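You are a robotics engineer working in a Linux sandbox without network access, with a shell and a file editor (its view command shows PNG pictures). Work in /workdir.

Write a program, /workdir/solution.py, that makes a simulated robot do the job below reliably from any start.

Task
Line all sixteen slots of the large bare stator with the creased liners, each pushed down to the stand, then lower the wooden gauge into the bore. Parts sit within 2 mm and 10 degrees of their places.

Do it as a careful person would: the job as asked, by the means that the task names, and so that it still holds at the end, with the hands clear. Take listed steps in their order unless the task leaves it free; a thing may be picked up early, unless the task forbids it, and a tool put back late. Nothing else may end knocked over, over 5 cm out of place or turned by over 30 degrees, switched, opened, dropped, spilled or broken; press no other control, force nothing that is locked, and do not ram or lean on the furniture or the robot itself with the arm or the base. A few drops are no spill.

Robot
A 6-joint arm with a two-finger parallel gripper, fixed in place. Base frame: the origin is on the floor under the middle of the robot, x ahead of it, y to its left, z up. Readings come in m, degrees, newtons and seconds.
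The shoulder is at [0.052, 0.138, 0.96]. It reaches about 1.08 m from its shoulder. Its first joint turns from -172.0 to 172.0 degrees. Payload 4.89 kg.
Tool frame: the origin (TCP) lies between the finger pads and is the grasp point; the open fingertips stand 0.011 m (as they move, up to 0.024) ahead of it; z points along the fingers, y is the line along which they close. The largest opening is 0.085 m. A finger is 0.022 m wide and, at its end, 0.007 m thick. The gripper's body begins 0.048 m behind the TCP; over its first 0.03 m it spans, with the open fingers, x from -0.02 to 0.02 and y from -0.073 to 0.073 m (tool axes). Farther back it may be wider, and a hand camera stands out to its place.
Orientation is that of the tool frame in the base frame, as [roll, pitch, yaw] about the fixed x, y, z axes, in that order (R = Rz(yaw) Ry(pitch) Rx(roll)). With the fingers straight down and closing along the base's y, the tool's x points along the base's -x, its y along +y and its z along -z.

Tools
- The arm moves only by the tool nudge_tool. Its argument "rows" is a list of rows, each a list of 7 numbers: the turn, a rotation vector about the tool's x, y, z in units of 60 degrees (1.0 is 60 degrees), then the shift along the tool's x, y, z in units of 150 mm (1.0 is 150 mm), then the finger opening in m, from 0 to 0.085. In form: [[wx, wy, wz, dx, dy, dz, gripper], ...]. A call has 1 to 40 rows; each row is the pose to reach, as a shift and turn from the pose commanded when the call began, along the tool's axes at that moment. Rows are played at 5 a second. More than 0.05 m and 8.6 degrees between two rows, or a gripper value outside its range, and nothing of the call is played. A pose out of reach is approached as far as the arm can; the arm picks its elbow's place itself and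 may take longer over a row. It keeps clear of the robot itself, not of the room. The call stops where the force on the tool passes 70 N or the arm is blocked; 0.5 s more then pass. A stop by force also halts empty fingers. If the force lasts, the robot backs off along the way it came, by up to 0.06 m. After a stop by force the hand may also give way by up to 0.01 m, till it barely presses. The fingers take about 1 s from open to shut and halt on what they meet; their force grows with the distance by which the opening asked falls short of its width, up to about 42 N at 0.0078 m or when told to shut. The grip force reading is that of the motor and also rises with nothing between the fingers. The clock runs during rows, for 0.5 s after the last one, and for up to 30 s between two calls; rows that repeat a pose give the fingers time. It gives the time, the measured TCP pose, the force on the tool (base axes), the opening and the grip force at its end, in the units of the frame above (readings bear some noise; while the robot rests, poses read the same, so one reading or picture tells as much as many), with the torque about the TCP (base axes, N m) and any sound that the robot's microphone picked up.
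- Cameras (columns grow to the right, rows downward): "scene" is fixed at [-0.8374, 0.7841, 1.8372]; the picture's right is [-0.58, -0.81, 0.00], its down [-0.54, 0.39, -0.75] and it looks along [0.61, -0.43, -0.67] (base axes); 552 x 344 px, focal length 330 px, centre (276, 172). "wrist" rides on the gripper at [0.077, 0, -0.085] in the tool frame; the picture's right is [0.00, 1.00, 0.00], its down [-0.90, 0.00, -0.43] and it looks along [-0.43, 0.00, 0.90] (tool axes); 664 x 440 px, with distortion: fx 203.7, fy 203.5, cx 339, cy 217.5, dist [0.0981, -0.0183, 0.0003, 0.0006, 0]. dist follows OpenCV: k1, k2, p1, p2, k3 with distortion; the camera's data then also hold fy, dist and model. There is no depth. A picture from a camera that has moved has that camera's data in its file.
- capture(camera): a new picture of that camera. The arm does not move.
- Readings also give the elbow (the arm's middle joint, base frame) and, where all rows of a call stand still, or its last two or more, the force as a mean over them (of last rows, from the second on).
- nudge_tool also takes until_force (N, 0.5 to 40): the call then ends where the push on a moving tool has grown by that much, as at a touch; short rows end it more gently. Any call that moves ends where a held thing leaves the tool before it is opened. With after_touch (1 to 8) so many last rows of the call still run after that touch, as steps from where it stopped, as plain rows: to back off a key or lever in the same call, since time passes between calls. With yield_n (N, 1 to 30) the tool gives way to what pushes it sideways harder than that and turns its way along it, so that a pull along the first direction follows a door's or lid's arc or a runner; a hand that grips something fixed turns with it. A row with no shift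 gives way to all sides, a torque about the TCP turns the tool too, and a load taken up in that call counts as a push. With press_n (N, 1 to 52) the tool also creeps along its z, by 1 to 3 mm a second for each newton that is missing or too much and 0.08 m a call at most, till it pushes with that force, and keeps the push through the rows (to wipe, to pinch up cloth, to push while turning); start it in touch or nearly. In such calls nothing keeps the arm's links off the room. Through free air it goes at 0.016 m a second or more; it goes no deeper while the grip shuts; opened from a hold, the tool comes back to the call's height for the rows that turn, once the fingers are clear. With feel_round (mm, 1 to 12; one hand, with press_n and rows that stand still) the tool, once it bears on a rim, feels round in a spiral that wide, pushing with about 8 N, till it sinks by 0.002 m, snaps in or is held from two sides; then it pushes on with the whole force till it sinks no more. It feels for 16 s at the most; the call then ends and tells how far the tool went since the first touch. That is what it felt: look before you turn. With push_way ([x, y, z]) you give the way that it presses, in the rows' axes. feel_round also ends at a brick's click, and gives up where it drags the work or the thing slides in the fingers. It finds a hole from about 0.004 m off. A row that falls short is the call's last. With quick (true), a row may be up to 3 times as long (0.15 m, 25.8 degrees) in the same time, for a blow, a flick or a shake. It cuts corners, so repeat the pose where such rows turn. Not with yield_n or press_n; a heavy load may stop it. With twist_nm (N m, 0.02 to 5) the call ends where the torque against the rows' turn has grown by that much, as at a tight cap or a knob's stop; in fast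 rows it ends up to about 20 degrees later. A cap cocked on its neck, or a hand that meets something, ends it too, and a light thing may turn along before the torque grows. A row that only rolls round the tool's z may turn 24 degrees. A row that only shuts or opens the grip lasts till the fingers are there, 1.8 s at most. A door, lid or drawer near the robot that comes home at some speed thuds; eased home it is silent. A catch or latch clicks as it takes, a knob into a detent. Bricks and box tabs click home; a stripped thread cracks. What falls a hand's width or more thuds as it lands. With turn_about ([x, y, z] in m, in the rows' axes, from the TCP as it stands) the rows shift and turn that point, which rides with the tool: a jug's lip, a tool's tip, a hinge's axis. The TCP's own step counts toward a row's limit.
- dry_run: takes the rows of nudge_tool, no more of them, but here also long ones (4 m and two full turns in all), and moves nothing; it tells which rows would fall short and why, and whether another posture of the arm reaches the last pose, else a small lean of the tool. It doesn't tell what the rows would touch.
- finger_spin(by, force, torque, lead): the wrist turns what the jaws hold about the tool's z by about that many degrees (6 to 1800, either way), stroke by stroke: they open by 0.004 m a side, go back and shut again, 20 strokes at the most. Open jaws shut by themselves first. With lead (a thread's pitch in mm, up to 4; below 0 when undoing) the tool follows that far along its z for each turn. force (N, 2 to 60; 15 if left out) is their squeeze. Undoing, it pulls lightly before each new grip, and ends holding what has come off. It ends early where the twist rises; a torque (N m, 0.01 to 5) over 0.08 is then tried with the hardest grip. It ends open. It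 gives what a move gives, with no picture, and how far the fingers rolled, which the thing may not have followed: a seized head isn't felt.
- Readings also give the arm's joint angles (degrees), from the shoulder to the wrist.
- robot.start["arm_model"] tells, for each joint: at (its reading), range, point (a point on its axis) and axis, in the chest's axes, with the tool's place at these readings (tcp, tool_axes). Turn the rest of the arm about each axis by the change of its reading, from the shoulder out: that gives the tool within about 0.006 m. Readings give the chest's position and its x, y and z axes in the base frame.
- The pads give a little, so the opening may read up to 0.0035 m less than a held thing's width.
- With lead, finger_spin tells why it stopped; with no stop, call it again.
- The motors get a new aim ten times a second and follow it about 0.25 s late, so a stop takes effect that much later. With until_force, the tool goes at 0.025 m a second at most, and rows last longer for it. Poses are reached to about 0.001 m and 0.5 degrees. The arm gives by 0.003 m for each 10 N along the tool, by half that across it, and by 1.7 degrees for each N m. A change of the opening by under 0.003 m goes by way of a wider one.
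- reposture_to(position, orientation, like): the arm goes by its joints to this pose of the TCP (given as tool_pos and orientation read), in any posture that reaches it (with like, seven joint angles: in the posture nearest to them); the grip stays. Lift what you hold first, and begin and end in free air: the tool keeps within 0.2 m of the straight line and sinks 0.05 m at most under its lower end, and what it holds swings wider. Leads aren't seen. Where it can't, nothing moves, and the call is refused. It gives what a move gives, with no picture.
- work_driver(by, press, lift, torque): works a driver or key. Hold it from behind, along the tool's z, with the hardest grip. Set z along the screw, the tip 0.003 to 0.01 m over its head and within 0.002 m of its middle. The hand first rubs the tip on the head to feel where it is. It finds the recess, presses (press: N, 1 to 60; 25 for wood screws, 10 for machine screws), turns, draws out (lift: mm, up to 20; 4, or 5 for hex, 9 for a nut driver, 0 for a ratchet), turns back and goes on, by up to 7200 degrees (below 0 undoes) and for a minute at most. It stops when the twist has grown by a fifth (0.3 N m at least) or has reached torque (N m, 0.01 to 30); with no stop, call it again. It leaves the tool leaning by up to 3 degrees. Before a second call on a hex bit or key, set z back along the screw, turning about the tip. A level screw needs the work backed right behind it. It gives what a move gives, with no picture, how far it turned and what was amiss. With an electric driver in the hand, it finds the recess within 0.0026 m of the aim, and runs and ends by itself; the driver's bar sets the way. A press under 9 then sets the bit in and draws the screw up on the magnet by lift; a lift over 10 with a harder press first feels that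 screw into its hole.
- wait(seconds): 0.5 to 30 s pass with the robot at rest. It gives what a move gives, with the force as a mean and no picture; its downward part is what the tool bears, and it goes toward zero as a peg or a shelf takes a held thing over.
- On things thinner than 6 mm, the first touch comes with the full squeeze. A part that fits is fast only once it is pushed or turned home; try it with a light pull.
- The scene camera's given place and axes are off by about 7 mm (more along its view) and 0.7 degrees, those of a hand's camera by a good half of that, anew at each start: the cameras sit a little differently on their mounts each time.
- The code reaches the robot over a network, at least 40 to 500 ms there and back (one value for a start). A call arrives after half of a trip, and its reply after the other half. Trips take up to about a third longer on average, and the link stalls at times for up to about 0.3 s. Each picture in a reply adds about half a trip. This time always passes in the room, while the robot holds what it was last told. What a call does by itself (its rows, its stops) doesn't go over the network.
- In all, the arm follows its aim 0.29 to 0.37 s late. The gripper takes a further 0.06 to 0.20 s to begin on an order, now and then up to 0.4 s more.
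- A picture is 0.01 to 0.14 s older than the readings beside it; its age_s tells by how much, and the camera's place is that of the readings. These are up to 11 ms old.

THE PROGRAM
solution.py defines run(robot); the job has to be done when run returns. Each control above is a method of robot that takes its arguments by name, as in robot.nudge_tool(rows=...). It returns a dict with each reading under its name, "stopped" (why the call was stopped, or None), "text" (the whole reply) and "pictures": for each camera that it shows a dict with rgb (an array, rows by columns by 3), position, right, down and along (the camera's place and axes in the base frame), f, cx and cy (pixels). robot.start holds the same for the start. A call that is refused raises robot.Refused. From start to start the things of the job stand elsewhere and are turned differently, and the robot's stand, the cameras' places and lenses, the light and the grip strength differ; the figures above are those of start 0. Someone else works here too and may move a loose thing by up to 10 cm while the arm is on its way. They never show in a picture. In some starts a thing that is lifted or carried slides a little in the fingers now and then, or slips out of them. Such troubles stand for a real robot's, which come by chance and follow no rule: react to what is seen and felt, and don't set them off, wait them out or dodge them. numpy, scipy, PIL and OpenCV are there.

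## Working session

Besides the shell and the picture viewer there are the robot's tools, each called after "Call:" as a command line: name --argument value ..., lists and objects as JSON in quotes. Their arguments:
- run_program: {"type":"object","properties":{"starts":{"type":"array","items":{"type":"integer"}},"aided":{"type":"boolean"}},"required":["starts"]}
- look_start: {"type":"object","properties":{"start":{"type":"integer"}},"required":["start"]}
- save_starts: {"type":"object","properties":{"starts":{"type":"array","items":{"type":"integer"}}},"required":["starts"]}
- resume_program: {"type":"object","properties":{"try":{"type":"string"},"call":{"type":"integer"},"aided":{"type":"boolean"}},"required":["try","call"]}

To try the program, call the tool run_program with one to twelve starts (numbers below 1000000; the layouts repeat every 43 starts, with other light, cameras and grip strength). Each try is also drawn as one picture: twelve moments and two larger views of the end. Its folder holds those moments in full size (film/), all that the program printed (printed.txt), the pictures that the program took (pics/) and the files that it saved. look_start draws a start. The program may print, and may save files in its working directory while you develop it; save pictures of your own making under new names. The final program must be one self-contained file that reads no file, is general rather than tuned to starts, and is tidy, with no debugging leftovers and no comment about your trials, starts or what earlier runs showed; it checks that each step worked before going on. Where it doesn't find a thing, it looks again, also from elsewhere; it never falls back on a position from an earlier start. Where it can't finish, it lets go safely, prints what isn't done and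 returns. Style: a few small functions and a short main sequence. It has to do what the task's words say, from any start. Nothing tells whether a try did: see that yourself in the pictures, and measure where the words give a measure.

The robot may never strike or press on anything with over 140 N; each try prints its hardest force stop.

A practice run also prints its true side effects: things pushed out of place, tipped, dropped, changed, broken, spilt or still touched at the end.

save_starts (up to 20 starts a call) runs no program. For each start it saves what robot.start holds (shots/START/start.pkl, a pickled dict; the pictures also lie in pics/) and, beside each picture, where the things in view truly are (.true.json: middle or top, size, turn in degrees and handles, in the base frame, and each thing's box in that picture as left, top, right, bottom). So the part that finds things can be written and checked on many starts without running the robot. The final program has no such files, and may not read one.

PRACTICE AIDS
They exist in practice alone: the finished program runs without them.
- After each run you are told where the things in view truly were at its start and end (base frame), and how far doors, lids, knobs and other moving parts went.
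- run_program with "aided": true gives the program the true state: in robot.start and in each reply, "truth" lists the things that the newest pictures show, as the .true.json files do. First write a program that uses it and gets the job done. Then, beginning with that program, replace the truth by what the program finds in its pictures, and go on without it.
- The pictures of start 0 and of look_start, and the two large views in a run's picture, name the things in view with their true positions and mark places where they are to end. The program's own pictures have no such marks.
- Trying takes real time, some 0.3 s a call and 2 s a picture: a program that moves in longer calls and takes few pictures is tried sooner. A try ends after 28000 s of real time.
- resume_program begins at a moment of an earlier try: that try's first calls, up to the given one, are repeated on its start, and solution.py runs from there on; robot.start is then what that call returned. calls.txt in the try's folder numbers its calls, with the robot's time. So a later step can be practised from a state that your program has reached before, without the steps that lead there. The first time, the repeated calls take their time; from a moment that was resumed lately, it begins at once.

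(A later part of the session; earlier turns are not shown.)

```bash
cd /workdir && wc -l src/*.py dev/logger.py && cat src/a_base.py src/b_stator.py
```

```text
  307 src/a_base.py
   85 src/b_stator.py
   87 src/c_map.py
  129 src/d_liner.py
  130 src/e_bench.py
   97 src/f_plan.py
  210 src/g_act.py
   53 src/h_gauge.py
   41 src/i_main.py
   41 dev/logger.py
 1180 total
"""Line the sixteen slots of the stator, then lower the gauge into its bore.

Poses are 4 x 4 matrices in the base frame. The frame of a liner has z along its length
and x from its slit to its round back; that of the stator lies in the middle of its top
face, with x pointing away from the robot.
"""
from collections import namedtuple
from contextlib import suppress
from itertools import islice

import cv2
import numpy as np
from scipy import ndimage
from scipy.optimize import least_squares
from scipy.signal import fftconvolve
from scipy.spatial import cKDTree
from scipy.spatial.transform import Rotation

MM, DEG = 0.001, np.pi / 180
UP = np.array([0.0, 0.0, 1.0])
SHOULDER = np.array([0.06, 0.0, 0.96])
CAMERA_X = 0.077
OPEN = 0.085
STATOR_HEIGHT, STACK_HEIGHT = 0.061, 0.041
CELL = 0.002
ROUNDS = 5
RNG = np.random.default_rng(0)


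class Lost(Exception):
    """A thing is not where it was thought to be; the bench has to be looked over again."""


class Unfinished(Exception):
    """The job cannot be carried on."""


# ---------------------------------------------------------------- geometry

def unit(v):
    return v / np.linalg.norm(v, axis=-1, keepdims=True)


def frame(position, axes=np.eye(3)):
    pose = np.zeros(np.broadcast_shapes(np.shape(position)[:-1], np.shape(axes)[:-2]) + (4, 4))
    pose[..., :3, :3], pose[..., :3, 3], pose[..., 3, 3] = axes, position, 1
    return pose


def offset(steps):
    """Poses from rows of a shift and a rotation vector."""
    steps = np.asarray(steps, float)
    return frame(steps[..., :3], Rotation.from_rotvec(steps[..., 3:]).as_matrix())


def shift(x=0.0, y=0.0, z=0.0):
    return frame(np.stack(np.broadcast_arrays(x, y, z), -1))


def raised(pose, height):
    return shift(z=height) @ pose


def turn(axis, angle):
    return offset(np.multiply.outer(angle, np.eye(6)[3 + "xyz".index(axis)]))


def apply(pose, points):
    return points @ np.swapaxes(pose[..., :3, :3], -1, -2) + pose[..., None, :3, 3]


def grid(*axes):
    """Every combination of the values, one in a row."""
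    return np.stack(np.meshgrid(*axes, indexing="ij"), -1).reshape(-1, len(axes))


def mirrored(half_mm):
    half = np.array(half_mm) * MM
    return np.r_[half, half[-2::-1] * [1, -1]]


inv = np.linalg.inv
DOWN = turn("x", np.pi)


# ---------------------------------------------------------------- arm

def wrist(position, along):
    """The arm's two wrist centres, the normal of its plane and how far it is stretched."""
    outer = position - 0.242 * along
    x, y, _ = np.moveaxis(outer - SHOULDER, -1, 0)
    swing = np.arctan2(y, x) - np.arcsin(np.minimum(0.134 / np.hypot(x, y), 1))
    side = np.stack([-np.sin(swing), np.cos(swing), 0 * swing], -1)
    inner = outer - 0.1 * unit(np.cross(along, side))
    return outer, inner, side, np.linalg.norm(inner - 0.134 * side - SHOULDER, axis=-1)


def rolled(position, along, roll):
    """The tool pose that points along a direction with the last joint at an angle."""
    outer, inner, _, _ = wrist(position, along)
    zero = unit(inner - outer)
    return frame(position, np.stack([zero, np.cross(along, zero), along], -1)) @ turn("z", roll)


def roll_of(tools):
    relative = inv(rolled(tools[..., :3, 3], tools[..., :3, 2], 0.0)) @ tools
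    return np.arctan2(relative[..., 1, 0], relative[..., 0, 0])


def in_reach(tools):
    _, _, side, stretch = wrist(tools[..., :3, 3], tools[..., :3, 2])
    singular = np.abs((side * tools[..., :3, 2]).sum(-1)) > 0.93
    return (stretch > 0.25) & (stretch < 0.81) & (np.abs(roll_of(tools)) < 168 * DEG) & ~singular


def pulled_in(tool):
    """The nearest pose toward the robot that the arm reaches."""
    inward = unit((SHOULDER - tool[:3, 3]) * [1, 1, 0])
    while wrist(tool[:3, 3], tool[:3, 2])[3] > 0.80:
        tool = frame(0.005 * inward) @ tool
    return rolled(tool[:3, 3], tool[:3, 2], np.clip(roll_of(tool), -165 * DEG, 165 * DEG))


def path(start, goal, step):
    """Poses along a straight line, on which the last joint stays within its range."""
    ends = [np.r_[p[:3, 3], p[:3, 2], roll_of(p)] for p in (start, goal)]
    count = max(1, int(np.ceil(np.linalg.norm(goal[:3, 3] - start[:3, 3]) / step)))
    while True:
        line = np.linspace(*ends, count + 1)
        poses = rolled(line[:, :3], unit(line[:, 3:6]), line[:, 6])
        turns = Rotation.from_matrix((inv(poses[:-1]) @ poses[1:])[:, :3, :3]).magnitude()
        if turns.max() < 8.3 * DEG:
            return poses[1:]
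        count += 1


def pose_in(reply):
    axes = Rotation.from_euler("xyz", reply["orientation"], degrees=True).as_matrix()
    return frame(np.array(reply["tool_pos"]), axes)


class Arm:
    """Moves the tool to poses in the base frame and takes the hand camera's pictures."""

    def __init__(self, robot):
        self.robot, self.reply = robot, robot.start
        self.aim, self.samples = self.pose, 1
        self.opening = OPEN
        self.mount = np.zeros(6)

    @property
    def pose(self):
        return pose_in(self.reply)

    @property
    def width(self):
        return self.reply["gripper_width"]

    def move(self, goal=None, opening=None, step=0.045, rest=1, **guards):
        """Go straight to a pose; tells whether the tool got there without a stop."""
        self.opening = self.opening if opening is None else opening
        poses = list(path(self.aim, self.aim if goal is None else goal, step))
        poses += poses[-1:] * rest
        while poses:
            part, poses = np.array(poses[:20]), poses[20:]
            steps = inv(self.aim) @ part
            turns = Rotation.from_matrix(steps[:, :3, :3]).as_rotvec(degrees=True)
            rows = np.c_[turns / 60, steps[:, :3, 3] / 0.15, np.full(len(part), self.opening)]
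            self.reply = self.robot.nudge_tool(rows=rows.tolist(), **guards)
            error = inv(part[-1]) @ self.pose
            error = np.r_[error[:3, 3], Rotation.from_matrix(error[:3, :3]).as_rotvec()]
            short = self.reply["stopped"] or np.abs(error / np.repeat([5 * MM, 3 * DEG], 3)).max() > 1
            # A stop or giving way leaves the commanded pose uncertain; the readings since then settle it.
            self.samples = 1 if short or "yield_n" in guards else self.samples + 1
            self.aim = part[-1] @ offset(error / self.samples)
            if "left the tool" in (self.reply["stopped"] or ""):
                raise Lost("something slipped out of the fingers")
            if short:
                return False
        return True

    def descend(self, height, step, force, **guards):
        """Go straight down to a height; tells whether the tool got there without a touch."""
        return self.move(raised(self.aim, height - self.aim[2, 3]), step=step, until_force=force, **guards)

    def centre(self, goal):
        """Work off what the tool stands beside a pose."""
        for _ in range(3):
            error = (goal - self.pose)[:3, 3] * [1, 1, 0]
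            if np.linalg.norm(error) > 0.55 * MM:
                self.move(frame(error) @ self.aim)

    def look(self):
        return View(self.robot.capture(camera="wrist")["pictures"]["wrist"], self.mount)


# ---------------------------------------------------------------- pictures

class View:
    """A picture, its camera and its edges."""

    def __init__(self, picture, mount=np.zeros(6)):
        self.picture, self.rgb = picture, picture["rgb"]
        u, _, v = np.linalg.svd(np.c_[picture["right"], picture["down"], picture["along"]])
        self.nominal = frame(np.array(picture["position"]), u @ v)
        self.pose = self.nominal @ offset(mount)
        r, g, b = cv2.split(np.sqrt(self.rgb.astype(np.float32) + 4))
        grey = (r + g + b) / 3
        self.edges = cv2.merge([cv2.Sobel(channel, -1, *way, scale=1 / 8)
                                for channel in (grey, 2 * (r - b)) for way in ((1, 0), (0, 1))])
        self.bends = cv2.merge([cv2.Sobel(grey, -1, *way, scale=-1 / 5) for way in ((2, 0), (1, 1), (0, 2))])

    def lens(self, points):
        """Pixels of points given in the camera's frame."""
        c = self.picture
        k1, k2, p1, p2 = map(float, c.get("dist", np.zeros(4))[:4])
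        depth = np.maximum(points[..., 2], MM)
        x, y = points[..., 0] / depth, points[..., 1] / depth
        r2 = np.minimum(x * x + y * y, 4)
        gain = 1 + r2 * (k1 + k2 * r2) + 2 * (p1 * y + p2 * x)
        return np.stack([c["f"] * (x * gain + p2 * r2) + c["cx"],
                         c.get("fy", c["f"]) * (y * gain + p1 * r2) + c["cy"]], -1)

    def pixels(self, points):
        return self.lens((points - self.pose[:3, 3]) @ self.pose[:3, :3])

    def sample(self, image, points):
        return cv2.remap(image, self.pixels(points).astype(np.float32), None, cv2.INTER_LINEAR)


def past_fingers(points):
    """Whether the hand camera sees points, given in its frame, past the open gripper."""
    depth = np.maximum(points[..., 2], MM)
    x, y = np.abs(points[..., 0]) / depth, points[..., 1] / depth
    skyline = np.interp(x, [0.28, 0.29, 0.5, 0.75, 1.1, 1.5], [0.66, 0.08, 0.08, 0.42, 0.48, 0.95])
    return (x < 1.4) & (y > -0.92) & (y < skyline)


class Outline:
    """The edges of a thing, in its own frame. Those of a thin thing may also show as bright lines."""

    def __init__(self, segments, spacing, thin=False):
        points, steps, self.index, self.thin = [], [], [], thin
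        for index, (a, b) in enumerate(segments):
            count = int(np.ceil(np.linalg.norm(b - a) / spacing))
            points += [a + (b - a) * (k + 0.5) / count for k in range(count)]
            steps += [(b - a) / count] * count
            self.index += [index] * count
        self.points, self.ends = np.float32(points), np.float32(points) + np.float32(steps)

    def seen_from(self, eyes):
        return np.ones((len(eyes), len(self.points)), bool)

    def match(self, views, poses, held=False):
        """For each pose, how well the outline lies on edges of the pictures, from 0 to 1."""
        total, length = 0, 1e-6
        for view in views:
            local = np.float32(inv(view.pose) @ poses)
            axes, places = local[:, :3, :3], local[:, :3, 3:]
            seen = self.seen_from(-(axes * places).sum(1))
            used = seen.any(0)
            points, ends = (np.swapaxes(axes @ p[used].T + places, 1, 2) for p in (self.points, self.ends))
            pixels = view.lens(points)
            way = view.lens(ends) - pixels
            size = np.hypot(way[..., 0], way[..., 1]) + 1e-6
            wx, wy = way[..., 0] / size, way[..., 1] / size
            ax, ay, bx, by = cv2.split(cv2.remap(view.edges, pixels, None, cv2.INTER_CUBIC))
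            across = (ax * wy - ay * wx) ** 2 + (bx * wy - by * wx) ** 2
            along = (ax * wx + ay * wy) ** 2 + (bx * wx + by * wy) ** 2
            if self.thin:
                xx, xy, yy = cv2.split(cv2.remap(view.bends, pixels, None, cv2.INTER_CUBIC))
                across += np.maximum(xx * wy * wy - 2 * xy * wx * wy + yy * wx * wx, 0) ** 2
            edge = np.maximum(np.sqrt(across) - 0.5 * np.sqrt(along), 0)
            weight = size * (seen[:, used] & (held or past_fingers(points.mean(0))))
            total, length = total + (weight * edge / (edge + 0.6)).sum(1), length + weight.sum(1)
        return total / length


def search(score, spread, start=0.0, prior=0.003, count=300, rounds=12):
    """The best six numbers within a spread, by the cross-entropy method, and their score."""
    spread = np.asarray(spread, float)
    mean, cover = np.zeros(6), np.eye(6)
    for k in range(rounds):
        steps = RNG.multivariate_normal(mean, cover, count * (1 if k else 3), method="eigh") * (spread > 0)
        merit = score(start + steps * spread) - prior * (steps ** 2).sum(1)
        best = steps[np.argsort(-merit)[:count // 10]]
        mean, cover = best.mean(0), 0.3 * cover + 0.7 * np.cov(best.T)
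    return start + mean * spread, float(score((start + mean * spread)[None])[0])


def fit(outline, views, guess, mm, degrees, held=False, **options):
    """The pose near a guess in which an outline matches the pictures best, and its score."""
    step, score = search(lambda steps: outline.match(views, guess @ offset(steps), held),
                         np.r_[np.multiply(mm, MM), np.multiply(degrees, DEG)], **options)
    return guess @ offset(step), score


def chain(corners, z=0.0):
    corners = np.c_[corners, np.full(len(corners), z)]
    return list(zip(corners[:-1], corners[1:]))


def arc(radius, start, stop, count):
    angles = np.linspace(start, stop, count + 1)
    return radius * np.c_[np.cos(angles), np.sin(angles)]


# ---------------------------------------------------------------- stator

SLOT = mirrored([(48.2, 5.2), (59.4, 7.15), (63.0, 6.19), (65.6, 3.58), (66.55, 0)])
TOOTH = chain(SLOT) + chain(arc(0.044, 4 * DEG, 18.5 * DEG, 2))
SLOT_TURNS = turn("z", np.arange(16) * np.pi / 8)
STATOR = Outline([apply(t, np.array(edge)) for t in SLOT_TURNS for edge in TOOTH], 6 * MM)
STACK = Outline(chain(arc(0.075 * np.sqrt(2), np.pi / 4, 2.25 * np.pi, 4)), 5 * MM)


def find_ring(view, middle, reach, step):
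    """The strongest ring of sixteen marks at the stator's height: pose and score."""
    axis = np.arange(-reach, reach, step)
    grid = np.dstack([*np.meshgrid(axis, axis), np.zeros((len(axis),) * 2)]) + middle
    image = np.log(view.sample(cv2.cvtColor(view.rgb, cv2.COLOR_RGB2GRAY), grid).astype(np.float32) + 10)
    image -= cv2.GaussianBlur(image, (0, 0), 0.008 / step)
    x, y = np.meshgrid(*[np.arange(-int(0.075 / step), int(0.075 / step) + 1) * step] * 2)
    ring = np.exp(-0.5 * ((np.hypot(x, y) - 0.059) / 0.005) ** 2)
    ring /= ring.sum()
    wave = fftconvolve(image, ring * np.exp(16j * np.arctan2(y, x)), "same")
    score = np.abs(wave) / np.sqrt(fftconvolve(image ** 2, ring, "same") + 1e-3)
    best = np.unravel_index(score.argmax(), score.shape)
    return frame(grid[best]) @ turn("z", np.angle(-wave[best]) / 16), score[best]


def over(point, height, roll=0.0, lean=0.0, ahead=0.0):
    """The pose, within reach, from which the camera looks down on a point."""
    tool = rolled(point + height * UP, -UP, roll)
    return pulled_in(tool @ turn("y", lean) @ shift(x=ahead - CAMERA_X))


def find_stator(arm):
    """Find the ring of slots in the scene picture, or else by sweeping round with the hand."""
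    level = np.array([*SHOULDER[:2], 0.80])
    scene = View(arm.robot.capture(camera="scene")["pictures"]["scene"])
    guesses = [find_ring(scene, level, 1.0, 3 * MM)[0][:3, 3]]
    guesses += [level + [*xy, 0] for xy in arc(0.7, -100 * DEG, 120 * DEG, 11)]
    for guess in guesses:
        arm.move(over(guess, 0.22, ahead=0.03), OPEN)
        stator, score = find_ring(arm.look(), guess, 0.25, 2 * MM)
        if score > 0.45:
            return stator
    raise Unfinished("the stator was not found")


def squared(views, stator):
    """Turn the stator's frame by whole slots till it lies along the sides of the stack."""
    outward = (stator[:3, 3] - SHOULDER) * [1, 1, 0]
    ways = stator @ SLOT_TURNS
    ways = ways[np.argsort(ways[:, :3, 0] @ outward)[-4:]]
    return ways[STACK.match(views, ways).argmax()]


def calibrate(arm, stator):
    """Look at the stator from all round; solve for its pose and for the camera's mount."""
    views = []
    for roll, lean, height in [(0, 0, 0.10), (-75, 20, 0.07), (-150, 0, 0.07), (-150, -20, 0.10), (-75, -20, 0.10),
                               (0, -20, 0.07), (0, 20, 0.07), (75, 0, 0.07), (150, 20, 0.10), (150, -20, 0.07)]:
        arm.move(over(stator[:3, 3], height, roll * DEG, lean * DEG, ahead=0.03))
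        views.append(arm.look())
    marks = np.c_[arc(0.055, 0, 1.5 * np.pi, 3), np.zeros(4)]
    rings = [max((find_ring(view, stator[:3, 3] + z * UP, 0.11, 2 * MM) for z in (-0.008, 0, 0.008)),
                 key=lambda found: found[1])[0] for view in views]
    sightings = [frame(ring[:3, 3], stator[:3, :3]) for ring in rings]
    for spread in (1.5, 0.6, 0.3):
        fits = [fit(STATOR, [view], seen, [spread, spread, 2 * spread], [spread] * 3)
                for view, seen in zip(views, sightings)]
        pixels = [view.pixels(apply(seen, marks)) for view, (seen, _) in zip(views, fits)]

        def errors(x):
            points = apply(stator @ offset([*x[6:9], 0, 0, x[9]]), marks)
            misses = [view.lens(apply(inv(view.nominal @ offset(x[:6])), points)) - target
                      for view, target in zip(views, pixels)]
            return np.r_[np.ravel(misses), x[:3] / 0.03, x[3:6] / 0.05]

        solved = least_squares(errors, np.r_[arm.mount, np.zeros(4)], loss="soft_l1", f_scale=0.2, x_scale=0.01)
        arm.mount, stator = solved.x[:6], stator @ offset([*solved.x[6:9], 0, 0, solved.x[9]])
        for view in views:
            view.pose = view.nominal @ offset(arm.mount)
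        sightings = [stator] * len(views)
        log("calibrate", spread, np.median(np.abs(solved.fun)), arm.mount * 1000, stator[:3, 3] * 1000, [f[1] for f in fits])
    if np.median(np.abs(solved.fun)) > 0.5:
        raise Unfinished("the views of the stator do not agree")
    return squared(views, stator)
```

```bash
cd /workdir && cat src/c_map.py src/d_liner.py
```

```text
# ---------------------------------------------------------------- map of the bench

class DepthMap:
    """Depths that stereo finds between two neighbouring views."""
    FOCAL, HALF = 230, np.array([380, 280])

    def __init__(self, left, right, level):
        self.eye, base = left.pose[:3, 3], right.pose[:3, 3] - left.pose[:3, 3]
        x, y = unit(base), unit(np.cross(-UP, base))
        self.axes = np.c_[x, y, np.cross(x, y)]
        column, row = np.meshgrid(*[np.arange(2 * half) for half in self.HALF])
        rays = np.dstack([(np.dstack([column, row]) - self.HALF) / self.FOCAL, np.ones(row.shape)]) @ self.axes.T
        images = [view.sample(np.uint8(np.sqrt(view.rgb * 255.0)), view.pose[:3, 3] + rays) for view in (left, right)]
        clear = [past_fingers(rays @ view.pose[:3, :3]) for view in (left, right)]
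        scale, height = self.FOCAL * np.linalg.norm(base), self.eye[2] - level
        least = int(scale / (height + 0.03))
        count = 16 * int(np.ceil((scale / (height - 0.11) - least) / 16))
        matcher = cv2.StereoSGBM_create(least, count, 3, P1=216, P2=1300, disp12MaxDiff=1, preFilterCap=31,
                                        uniquenessRatio=10, speckleWindowSize=30, speckleRange=1,
                                        mode=cv2.STEREO_SGBM_MODE_HH)
        disparity = np.maximum(matcher.compute(*images) / 16, 1)
        partner = np.maximum(column - disparity.astype(int), 0)
        good = (disparity > least) & clear[0] & np.take_along_axis(clear[1], partner, 1)
        self.depth = np.float32(np.where(good, scale / disparity, np.nan))
        self.points = np.float32(self.eye + rays[good] * self.depth[good, None])
        self.image = images[0]

    def probe(self, points):
        """How far behind each point the surface seen lies, and its colour."""
        local = (points - self.eye) @ self.axes
        pixels = np.rint(local[:, :2] / local[:, 2:] * self.FOCAL).astype(int) + self.HALF
        column, row = np.clip(pixels, 0, 2 * self.HALF - 1).T
        return self.depth[row, column] - local[:, 2], self.image[row, column]


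def surface_points(views, level):
    """Points on which several depth maps agree, and whether each is paler than the wood."""
    maps = [DepthMap(a, b, level) for a, b in zip(views, views[1:])
            if 0.02 < np.linalg.norm(a.pose[:3, 3] - b.pose[:3, 3]) < 0.08]
    cells = np.concatenate([np.int32(np.rint(m.points[m.points[:, 2] > level - 4 * MM] / CELL)) for m in maps])
    _, first, counts = np.unique(cells @ [1 << 24, 1 << 12, 1], return_index=True, return_counts=True)
    points = cells[first[counts > 1]] * CELL
    agree, through, colours = np.zeros(len(points)), np.zeros(len(points)), np.zeros(points.shape)
    for depth_map in maps:
        gap, colour = depth_map.probe(points)
        hit = np.abs(gap) < 2.5 * MM
        agree, through, colours = agree + hit, through + (gap > 4 * MM), colours + hit[:, None] * colour
    good = (agree >= 3) & (agree > through)
    points, colours = points[good], 2 * np.log(colours[good] / agree[good, None] + 8)
    red, _, blue = (colours - np.median(colours[(points[:, 2] < level + 4 * MM)
                                                & (colours[:, 0] > colours[:, 1])], 0)).T
    return points, (blue - red > 0.22) & (blue > 0.4)


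def disc(width):
    return cv2.getStructuringElement(cv2.MORPH_ELLIPSE, (round(width / CELL) | 1,) * 2)


class Relief:
    """Heights over a grid of the base's x and y; zero where nothing was seen."""

    def __init__(self, middle, points, holes=0.0):
        self.corner = np.rint(middle[:2] / CELL) * CELL - 0.7
        self.heights = np.zeros((700, 700), np.float32)
        np.maximum.at(self.heights, self.cells(points), np.float32(points[:, 2]))
        self.heights = cv2.medianBlur(cv2.morphologyEx(self.heights, cv2.MORPH_CLOSE, disc(holes)), 3)

    def cells(self, points):
        index = np.clip(np.rint((points[..., :2] - self.corner) / CELL).astype(int), 0, 699)
        return index[..., 0], index[..., 1]

    def under(self, points):
        return self.heights[self.cells(points)]

    def blobs(self, mask):
        """The middle, at the top's height, and the area of each patch of a mask."""
        labels, count = ndimage.label(mask)
        for label in range(1, count + 1):
            cells = np.argwhere(labels == label)
            top = np.median(self.heights[tuple(cells.T)])
            yield np.r_[self.corner + cells.mean(0) * CELL, top], len(cells) * CELL ** 2

    def opened(self, width):
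        """The heights without whatever is narrower than a width."""
        return cv2.morphologyEx(self.heights, cv2.MORPH_OPEN, disc(width))


# ---------------------------------------------------------------- liners

SECTION = mirrored([(-9.4, 1.85), (-7.65, 4.6), (2.8, 6.45), (6.1, 5.6), (8.5, 3.25), (9.4, 0)])
NORMALS = unit((np.roll(SECTION, -1, 0) - SECTION)[:, ::-1] * [-1, 1])
HALF_LENGTH = 0.025
RIM_GLARE = 1.5 * MM  # against the bench, a bright rim seems so much higher than it is
SEATED = SLOT_TURNS @ shift(0.0565, 0, HALF_LENGTH - STACK_HEIGHT)


class LinerOutline(Outline):
    """Both rims, and the creases and lips that run between them."""

    def __init__(self):
        creases = [(np.r_[corner, -0.023], np.r_[corner, 0.023]) for corner in SECTION]
        super().__init__(chain(SECTION, HALF_LENGTH) + chain(SECTION, -HALF_LENGTH) + creases, 4 * MM, thin=True)

    def seen_from(self, eyes):
        facing = eyes[:, :2] @ NORMALS.T > (SECTION * NORMALS).sum(1)
        rims = [facing[:, :-1] | (eyes[:, 2:] * end > HALF_LENGTH) for end in (1, -1)]
        creases = facing != np.roll(facing, 1, 1)
        creases[:, [0, -1]] |= facing[:, -1:]
        return np.hstack(rims + [creases])[:, self.index]


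LINER = LinerOutline()
RIM = Outline(chain(SECTION, HALF_LENGTH), 3 * MM, thin=True)
LINER_BODY = np.array([[*(scale * corner), z] for scale in (0.25, 0.5, 0.75, 0.95)
                       for corner in np.linspace(SECTION, np.roll(SECTION, 1, 0), 6).reshape(-1, 2)
                       for z in np.linspace(-HALF_LENGTH, HALF_LENGTH, 26)])


def distance_to(liner, points):
    """Roughly how far points lie outside of a liner."""
    x, y, z = np.abs(apply(inv(liner), points)).T
    return np.maximum(np.hypot(np.maximum(x - 3 * MM, 0), y) - 7 * MM, z - HALF_LENGTH)


def is_upright(liner):
    return abs(liner[2, 2]) > np.cos(8 * DEG)


def nearest_views(views, point, count=6):
    clear = [view for view in views if past_fingers(apply(inv(view.pose), point[None]))[0]]
    return sorted(clear, key=lambda view: np.linalg.norm(view.pose[:3, 3] - point))[:count]


def fit_liner(views, guess, mm, tilt):
    """Fit a liner near a guess, whichever way its slit faces."""
    tries = [fit(LINER, views, guess @ turn("z", angle), mm, [tilt, tilt, 20], count=80, rounds=5)
             for angle in np.arange(6) * np.pi / 3]
    tries = sorted(tries, key=lambda found: -found[1])[:3]
    if tries[0][1] < 0.3:
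        return tries[0]
    return max((fit(LINER, views, pose, np.divide(mm, 2), [tilt / 2, tilt / 2, 8], count=120, rounds=8)
                for pose, _ in tries), key=lambda found: found[1])


def slot_rises(views, stator):
    """How far the liner in each slot stands above its seat; NaN where the slot is empty."""
    rises, steps = [], shift(*grid([-0.7, 0, 0.7], [-0.5, 0, 0.5], np.arange(-4, 42, 2)).T * MM)
    for slot in stator @ SEATED:
        near = nearest_views(views, slot[:3, 3], 8)
        guess = slot @ steps[RIM.match(near, slot @ steps).argmax()]
        rim, score = fit(RIM, near, guess, [0.5, 0.5, 1], [0, 0, 2], count=80, rounds=5)
        rise = rim[2, 3] - slot[2, 3]
        log("  rise", score, rise * 1000) if score < 0.6 or -0.005 < rise < -0.002 or rise > 0.002 else 0
        rises.append(rise if rise > -4 * MM and score > 0.55 else np.nan)
    return np.array(rises)


def standing_liners(views, relief, level):
    """Liners that stand show as narrow peaks of the relief."""
    peaks = (relief.heights - relief.opened(0.03) > 0.012) & (relief.heights > level + 0.03)
    for top, area in relief.blobs(peaks):
        near, middle = nearest_views(views, top), np.r_[top[:2], max(top[2] - HALF_LENGTH, level + HALF_LENGTH)]
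        if 10 * MM ** 2 < area < 700 * MM ** 2 and near:
            yield fit_liner(near, frame(middle), [2.5, 2.5, 2], 0)


def lying_liners(views, points):
    """Liners that lie or lean show as strips of pale points."""
    while len(points):
        tree = cKDTree(points)
        crowd = tree.query_ball_point(points, 0.01, return_length=True)
        seed = points[crowd.argmax()]
        near, seen_in = points[tree.query_ball_point(seed, 0.05)], nearest_views(views, seed)
        if crowd.max() < 25 or not seen_in:
            return

        def filled(steps):
            x, y, z = np.moveaxis(apply(inv(laid(steps)), near[::2]), -1, 0)
            return np.exp(-((x * x + y * y) / 0.007 ** 2) ** 2 - (z / HALF_LENGTH) ** 8).sum(1) / 150

        def laid(steps):
            return frame(seed) @ turn("z", steps[..., 5]) @ turn("y", np.pi / 2) @ offset(steps * [1, 1, 1, 0, 1, 0])

        strip = laid(max((search(filled, [0.003, 0.005, 0.012, 0, 0.4, 0.4], np.eye(6)[5] * angle, count=100, rounds=8)
                          for angle in np.arange(4) * np.pi / 4), key=lambda found: found[1])[0])
        pose, score = fit_liner(seen_in, shift(z=-3 * MM) @ strip, [2, 2, 3], 5)
        yield pose, score
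        points = points[(distance_to(pose, points) > 3 * MM) & (np.linalg.norm(points - seed, axis=1) > 0.01)]


def find_liners(views, points, pale, stator, inserted):
    """The loose liners, of which there are as many as slots without one."""
    level, liners = stator[2, 3] - STATOR_HEIGHT, list(inserted)

    def keep(pose, score, least):
        log("  seen", pose, score) if least - 0.1 < score < least + 0.08 or (score > least and not is_upright(pose)) else 0
        if score > least and all(distance_to(other, pose[None, :3, 3]) > 0 for other in liners):
            liners.append(pose)

    x, y, _ = apply(inv(stator), points).T
    within = (x < 0.145) & (np.abs(y) < 0.5)
    for holes in (0, 0.012):
        for pose, score in standing_liners(views, Relief(stator[:3, 3], points[within], holes), level):
            keep(pose, score, 0.53)
        for liner in liners:
            within &= distance_to(liner, points) > 4 * MM
    points = points[within & pale & (points[:, 2] > level + 5 * MM)]
    whites = Relief(stator[:3, 3], points)
    whites.heights = cv2.dilate(whites.opened(0.03), disc(0.03))
    strips = lying_liners(views, points[points[:, 2] > whites.under(points) + 4 * MM])
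    for _ in range(16 - len(liners) + 12):
        if len(liners) < 16:
            keep(*next(strips, (None, 0)), 0.6)
    return liners[len(inserted):]
```

```bash
cd /workdir && cat src/e_bench.py src/f_plan.py
```

```text
# ---------------------------------------------------------------- room for the hand

def block(x, y, z, step):
    """A grid of points, in mm, that fills a box and its mirror image across the grip."""
    points = grid(*[np.linspace(a, b, int(np.ceil((b - a) / step)) + 1) for a, b in (x, y, z)]) * MM
    return np.r_[points, points * [1, -1, 1]]


TIP = 0.024
SLACK = 4 * MM
FINGERS = np.r_[block((-11, 11), (0.1, 11.5), (6, 24), 4), block((-11, 11), (0.1, 17.5), (-13, 6), 6),
                block((-20, 20), (0.1, 36), (-32, -13.5), 10)]
HOUSING = np.r_[block((-20, 20), (0, 73), (-78, -40), 15), block((-38, 38), (0, 38), (-200, -75), 20),
                block((45, 100), (0, 24), (-115, -72), 12)]
JOINT = np.array([[*xy, z] for radius, z in ((0.06, -0.02), (0.04, -0.06)) for xy in arc(radius, 0, 2 * np.pi, 16)])


def drawn_back(width):
    """The fingers swing on links, so their tips draw back as they open."""
    return 0.057 - np.sqrt(0.057 ** 2 - (width / 2 - 0.006) ** 2)


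def hand_points(tools, widths):
    """Points of the fingers, a little wider than what they grip, and of the rest, a little lower than it is."""
    widths = np.broadcast_to(widths, len(tools))[:, None, None]
    fingers = FINGERS + widths / 2 * np.sign(FINGERS) * [0, 1, 0] - drawn_back(widths) * UP
    outer, inner, side, _ = wrist(tools[:, :3, 3], tools[:, :3, 2])
    joints = [centre[:, None] + JOINT for centre in (outer, inner, inner - 0.134 * side)]
    return np.hstack([apply(tools, fingers), np.hstack([apply(tools, HOUSING), *joints]) - 6 * MM * UP])


class Bench:
    """What a survey shows: loose liners, lined slots and the height of everything else."""

    def __init__(self, views, stator):
        self.views, self.stator, self.level = views, stator, stator[2, 3] - STATOR_HEIGHT
        self.slots, self.rises, self.latest = stator @ SEATED, slot_rises(views, stator), []
        points, pale = surface_points(views, self.level)
        self.liners = find_liners(views, points, pale, stator, self.inserted())
        for liner in self.liners + self.inserted():
            points = points[distance_to(liner, points) > 4 * MM]
        self.relief = Relief(stator[:3, 3], points)
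        self.fill_gaps()

    def fill_gaps(self):
        """Small gaps are as high as their edges; what was not seen at the back is taken to rise steeply."""
        heights = self.relief.heights
        gap, nearest = ndimage.distance_transform_edt(heights == 0, CELL, return_indices=True)
        heights = np.where(heights < self.level + 7 * MM, self.level, heights)[tuple(nearest)]
        places = self.relief.corner + np.moveaxis(np.indices(gap.shape), 0, -1) * CELL
        behind = (places - self.stator[:2, 3]) @ self.stator[:2, 0] > 0.14
        self.solid = gap < 0.015
        self.relief.heights = np.float32(np.where(behind, heights + 3 * gap, np.where(self.solid, heights, self.level)))

    @property
    def empty(self):
        return np.isnan(self.rises)

    def inserted(self):
        return list(raised(self.slots, self.rises)[~self.empty])

    def heights(self, without=None, hopeful=False):
        """The relief with the liners. Stereo fattens things a little; hopeful takes that off."""
        heights = self.relief.heights.copy()
        if hopeful:
            heights = cv2.erode(heights, disc(0.008)) - 3 * MM
            heights[heights < self.level + 8 * MM] = self.level
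        for liner in self.liners + self.inserted():
            if liner is not without:
                body = np.float32(apply(liner, LINER_BODY))
                np.maximum.at(heights, self.relief.cells(body), body[:, 2])
        return heights

    def room(self, tools, widths, without=None):
        """For each tool pose, 0 where it does not fit, 1 where it may, up to 5 where it is 6 mm from everything."""
        room, heights = np.zeros(len(tools), int), self.heights(without)
        margins = [self.heights(without, True)] + [cv2.dilate(heights, disc(width)) for width in (0, 0.004, 0.008, 0.012)]
        usable = np.flatnonzero(in_reach(tools) & in_reach(raised(tools, 0.06)))
        for first in range(0, len(usable), 500):
            part = usable[first:first + 500]
            points = hand_points(tools[part], np.broadcast_to(widths, len(tools))[part])
            cells = self.relief.cells(points)
            room[part] = sum((points[..., 2] > margin[cells] + 0.5 * MM).all(1) for margin in margins)
        return room

    def free_spots(self):
        """Places on the bare bench, well inside its edges, the roomiest in front of the stator first."""
        spots = apply(self.stator, grid(np.arange(-0.24, 0.1, 0.015), np.arange(-0.3, 0.3, 0.015), [-STATOR_HEIGHT]))
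        clear, inside = (ndimage.distance_transform_edt(mask, CELL)[self.relief.cells(spots)]
                         for mask in (self.heights() < self.level + MM, self.solid))
        away = np.linalg.norm(spots - apply(self.stator, np.array([[-0.17, 0, -STATOR_HEIGHT]])), axis=1)
        order = np.argsort(0.1 * away - np.minimum(clear, 0.055))
        return spots[order[((clear > 0.018) & (inside > 0.06))[order]]][:25]

    def viewpoint(self, point, height, roll, ahead=0.0):
        """A pose with room for the open hand from which the camera looks down on a point."""
        tools = np.array([over(point, height + higher, np.clip(roll + more * DEG, -2.8, 2.8), ahead=ahead)
                          for higher in (0, 0.02, 0.05, 0.1) for more in (0, 60, -60, 120, -120)])
        return tools[self.room(raised(tools, -0.008), OPEN).argmax()]


def survey(arm, stator):
    """Three zigzag rows of pictures over the bench; each survey is placed a little differently."""
    views, jitter = [], RNG.uniform(-0.02, 0.02, 2)
    TAG[0] = "survey"
    for x, roll, way in ((-0.31, 0, 1), (-0.14, 0, -1), (0.05, 165 * DEG, 1)):
        for k, y in enumerate(np.linspace(-0.31, 0.31, 15)[::way]):
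            place = apply(stator, np.array([[*(jitter + [x + 0.028 * (k % 2 - 0.5), y]), 0]]))[0]
            arm.move(over(place, 0.105, roll), OPEN)
            views.append(arm.look())
    TAG[0] = ""
    return views


def travel(arm, bench, goal, opening=None, load=np.zeros((0, 3))):
    """Rise, cross over as low as is safe and come down to a pose. A load is given as points."""
    ceiling = np.maximum(cv2.dilate(bench.heights(), disc(0.03)), bench.level + 0.066) + 0.012
    for height in np.arange(0.84, 1.0, 0.01):
        ends = [raised(pose, max(0, height - pose[2, 3])) for pose in (arm.aim, goal)]
        ends = [pose if in_reach(pose) else pulled_in(pose) for pose in ends]
        tools = np.r_[ends[:1], path(*ends, 0.02)]
        points = np.concatenate([hand_points(tools, max(arm.opening, opening or 0)), apply(tools, load)], 1)
        if (points[..., 2] > ceiling[bench.relief.cells(points)]).all():
            break
    for pose, width in ((ends[0], None), (ends[1], opening), (goal, opening)):
        if not np.allclose(pose, arm.aim, atol=2 * MM) and not arm.move(pose, width):
            log("  blocked", pose, arm.pose)
            raise Lost("the arm did not get where it should")


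# ---------------------------------------------------------------- choosing grips

Pick = namedtuple("Pick", "cost liner grip width")


def across_pads(grips):
    """Where the middle of a liner lies between the pads, and how wide it is there."""
    across = apply(grips, np.c_[SECTION, np.zeros(len(SECTION))])[..., 1]
    return (across.max(-1) + across.min(-1)) / 2, np.ptp(across, axis=-1) + 0.7 * MM


def side_grips(step, pitches, holds, depths, asides=(0,)):
    """Grips on the walls: the liner's pose in the tool's frame, its width there and a cost.

    The first value of each list is the one preferred. Pads that close at a slant to the
    walls would turn the liner, so such grips cost more.
    """
    spin, pitch, hold, depth, aside = grid(np.arange(0, 360, step), pitches, holds, depths, asides).T
    grips = inv(shift(z=HALF_LENGTH - hold) @ turn("z", spin * DEG) @ DOWN @ shift(aside)
                @ turn("y", pitch * DEG) @ shift(z=depth - TIP))
    middles, widths = across_pads(grips)
    slant = np.interp(np.abs((spin + 90) % 180 - 90), [0, 10, 15, 35, 45, 60, 75], [1.5, 1.5, 5, 5, 1, 0.3, 0])
    costs = slant + abs(pitch - pitches[0]) / 12 + 100 * abs(hold - holds[0]) + 300 * (abs(depth - depths[0]) + abs(aside))
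    return shift(y=-middles) @ grips, widths, costs


def end_grips():
    """Grips on both ends, for a liner that lies close beside something."""
    spin, depth, aside = grid(np.arange(0, 360, 10), [0.005, 0.002, 0], np.arange(-0.008, 0.009, 0.002)).T
    tools = turn("z", spin * DEG) @ turn("x", np.pi / 2) @ shift(aside, 0, depth - TIP + drawn_back(2 * HALF_LENGTH))
    return inv(tools), np.full(len(tools), 2 * HALF_LENGTH), 1.5 + 100 * abs(aside) - 300 * depth


FROM_ABOVE = side_grips(15, [0, -12, 12, -24, 24], [0.015, 0.011], [0], [0, -0.005, 0.005])
FROM_ASIDE = side_grips(10, [68, 76, 60, 50, 38], [0.014, 0.009], [0.003, 0.001, 0.005, -0.001])
ANYHOW = [np.concatenate(both) for both in zip(side_grips(10, [90, 75, 105], [0.025, 0.014, 0.004], [0.005, 0.003]),
                                               end_grips())]
HEADINGS = turn("z", np.arange(0, 360, 15) * DEG)
STANDING = raised(HEADINGS, HALF_LENGTH)
LYING = np.concatenate([raised(HEADINGS, 0.0065) @ turn("y", np.pi / 2) @ turn("z", side * DEG) for side in (90, -90)])


def ranked_picks(bench, liner, family):
    """The grips of a family that fit on a liner where it is, at either end, the best first."""
    picks = []
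    for pose in (liner, liner @ DOWN):
        tools = pose @ inv(family[0])
        sensible = (tools[:, 2, 2] < -0.64) & (np.abs(tools[:, 2, 1]) < 0.45) & (pose[2, 2] > -0.3)
        tools, grips, widths, costs = (each[sensible] for each in (tools, *family))
        costs = (costs + np.array([np.inf, 9, 5, 2.5, 1, 0])[bench.room(tools, widths, without=liner)]
                 + 2 * (1 + tools[:, 2, 2]) + 8 * np.abs(tools[:, 2, 1]) + 0.1 * np.abs(roll_of(tools)))
        picks += [Pick(cost + RNG.uniform(0, 0.2), pose, *hold) for cost, *hold in zip(costs, grips, widths) if cost < np.inf]
    return sorted(picks, key=lambda pick: pick.cost)


def choose_slot(bench, grip):
    """The farthest empty slot that a liner held like this can reach."""
    tools = bench.slots @ inv(grip)
    usable = bench.empty & in_reach(raised(tools, 0.02)) & in_reach(raised(tools, 0.07))
    distances = np.linalg.norm(bench.slots[:, :3, 3] - SHOULDER, axis=1)
    return int((distances * usable).argmax()) if usable.any() else None


def choose_spot(bench, grip, width, attitudes):
    """A pose in which a held liner can be put on the bench with the wrist at ease."""
    poses = (frame(bench.free_spots())[:, None] @ attitudes).reshape(-1, 4, 4)
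    tools = raised(poses, 2 * MM) @ inv(grip)
    room = bench.room(tools, width + 0.01)
    twist = np.abs((wrist(tools[:, :3, 3], tools[:, :3, 2])[2] * tools[:, :3, 2]).sum(-1))
    costs = (np.arange(len(poses)) / len(attitudes) / 25 + twist ** 2 + 0.1 * np.abs(roll_of(tools))
             + 3 * tools[:, 2, 2] - room)
    return poses[np.where(room > 2, costs, np.inf).argmin()] if (room > 2).any() else None


def plan(bench, liner):
    """The best pick for a liner, and how to put it down for another grip if it cannot go into a slot."""
    picks = ranked_picks(bench, liner, FROM_ABOVE)
    direct = [pick for pick in picks[:60] if choose_slot(bench, pick.grip) is not None]
    options = [(pick, None) for pick in direct[:1]]
    for detour, family, attitudes in ((3, FROM_ABOVE, STANDING), (3, FROM_ASIDE, STANDING), (6, ANYHOW, LYING)):
        if all(pick.cost > detour for pick, _ in options):
            picks = (pick for pick in ranked_picks(bench, liner, family)[:12]
                     if choose_spot(bench, pick.grip, pick.width, attitudes) is not None)
            options += [(pick._replace(cost=pick.cost + detour), attitudes) for pick in islice(picks, 1)]
    return min(options, key=lambda option: option[0].cost, default=None)


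def next_job(bench):
    """Standing liners come first, the farthest of them while all slots are open to it."""
    jobs = []
    for liner in sorted(bench.liners, key=lambda pose: (is_upright(pose) if LYING_FIRST else not is_upright(pose), -np.linalg.norm(pose[:3, 3] - SHOULDER))):
        jobs += [(*job, liner) for job in [plan(bench, liner)] if job]
        if jobs and jobs[-1][0].cost < (7 if LYING_FIRST else 4):
            return jobs[-1]
    return min(jobs, key=lambda job: job[0].cost, default=None)
```

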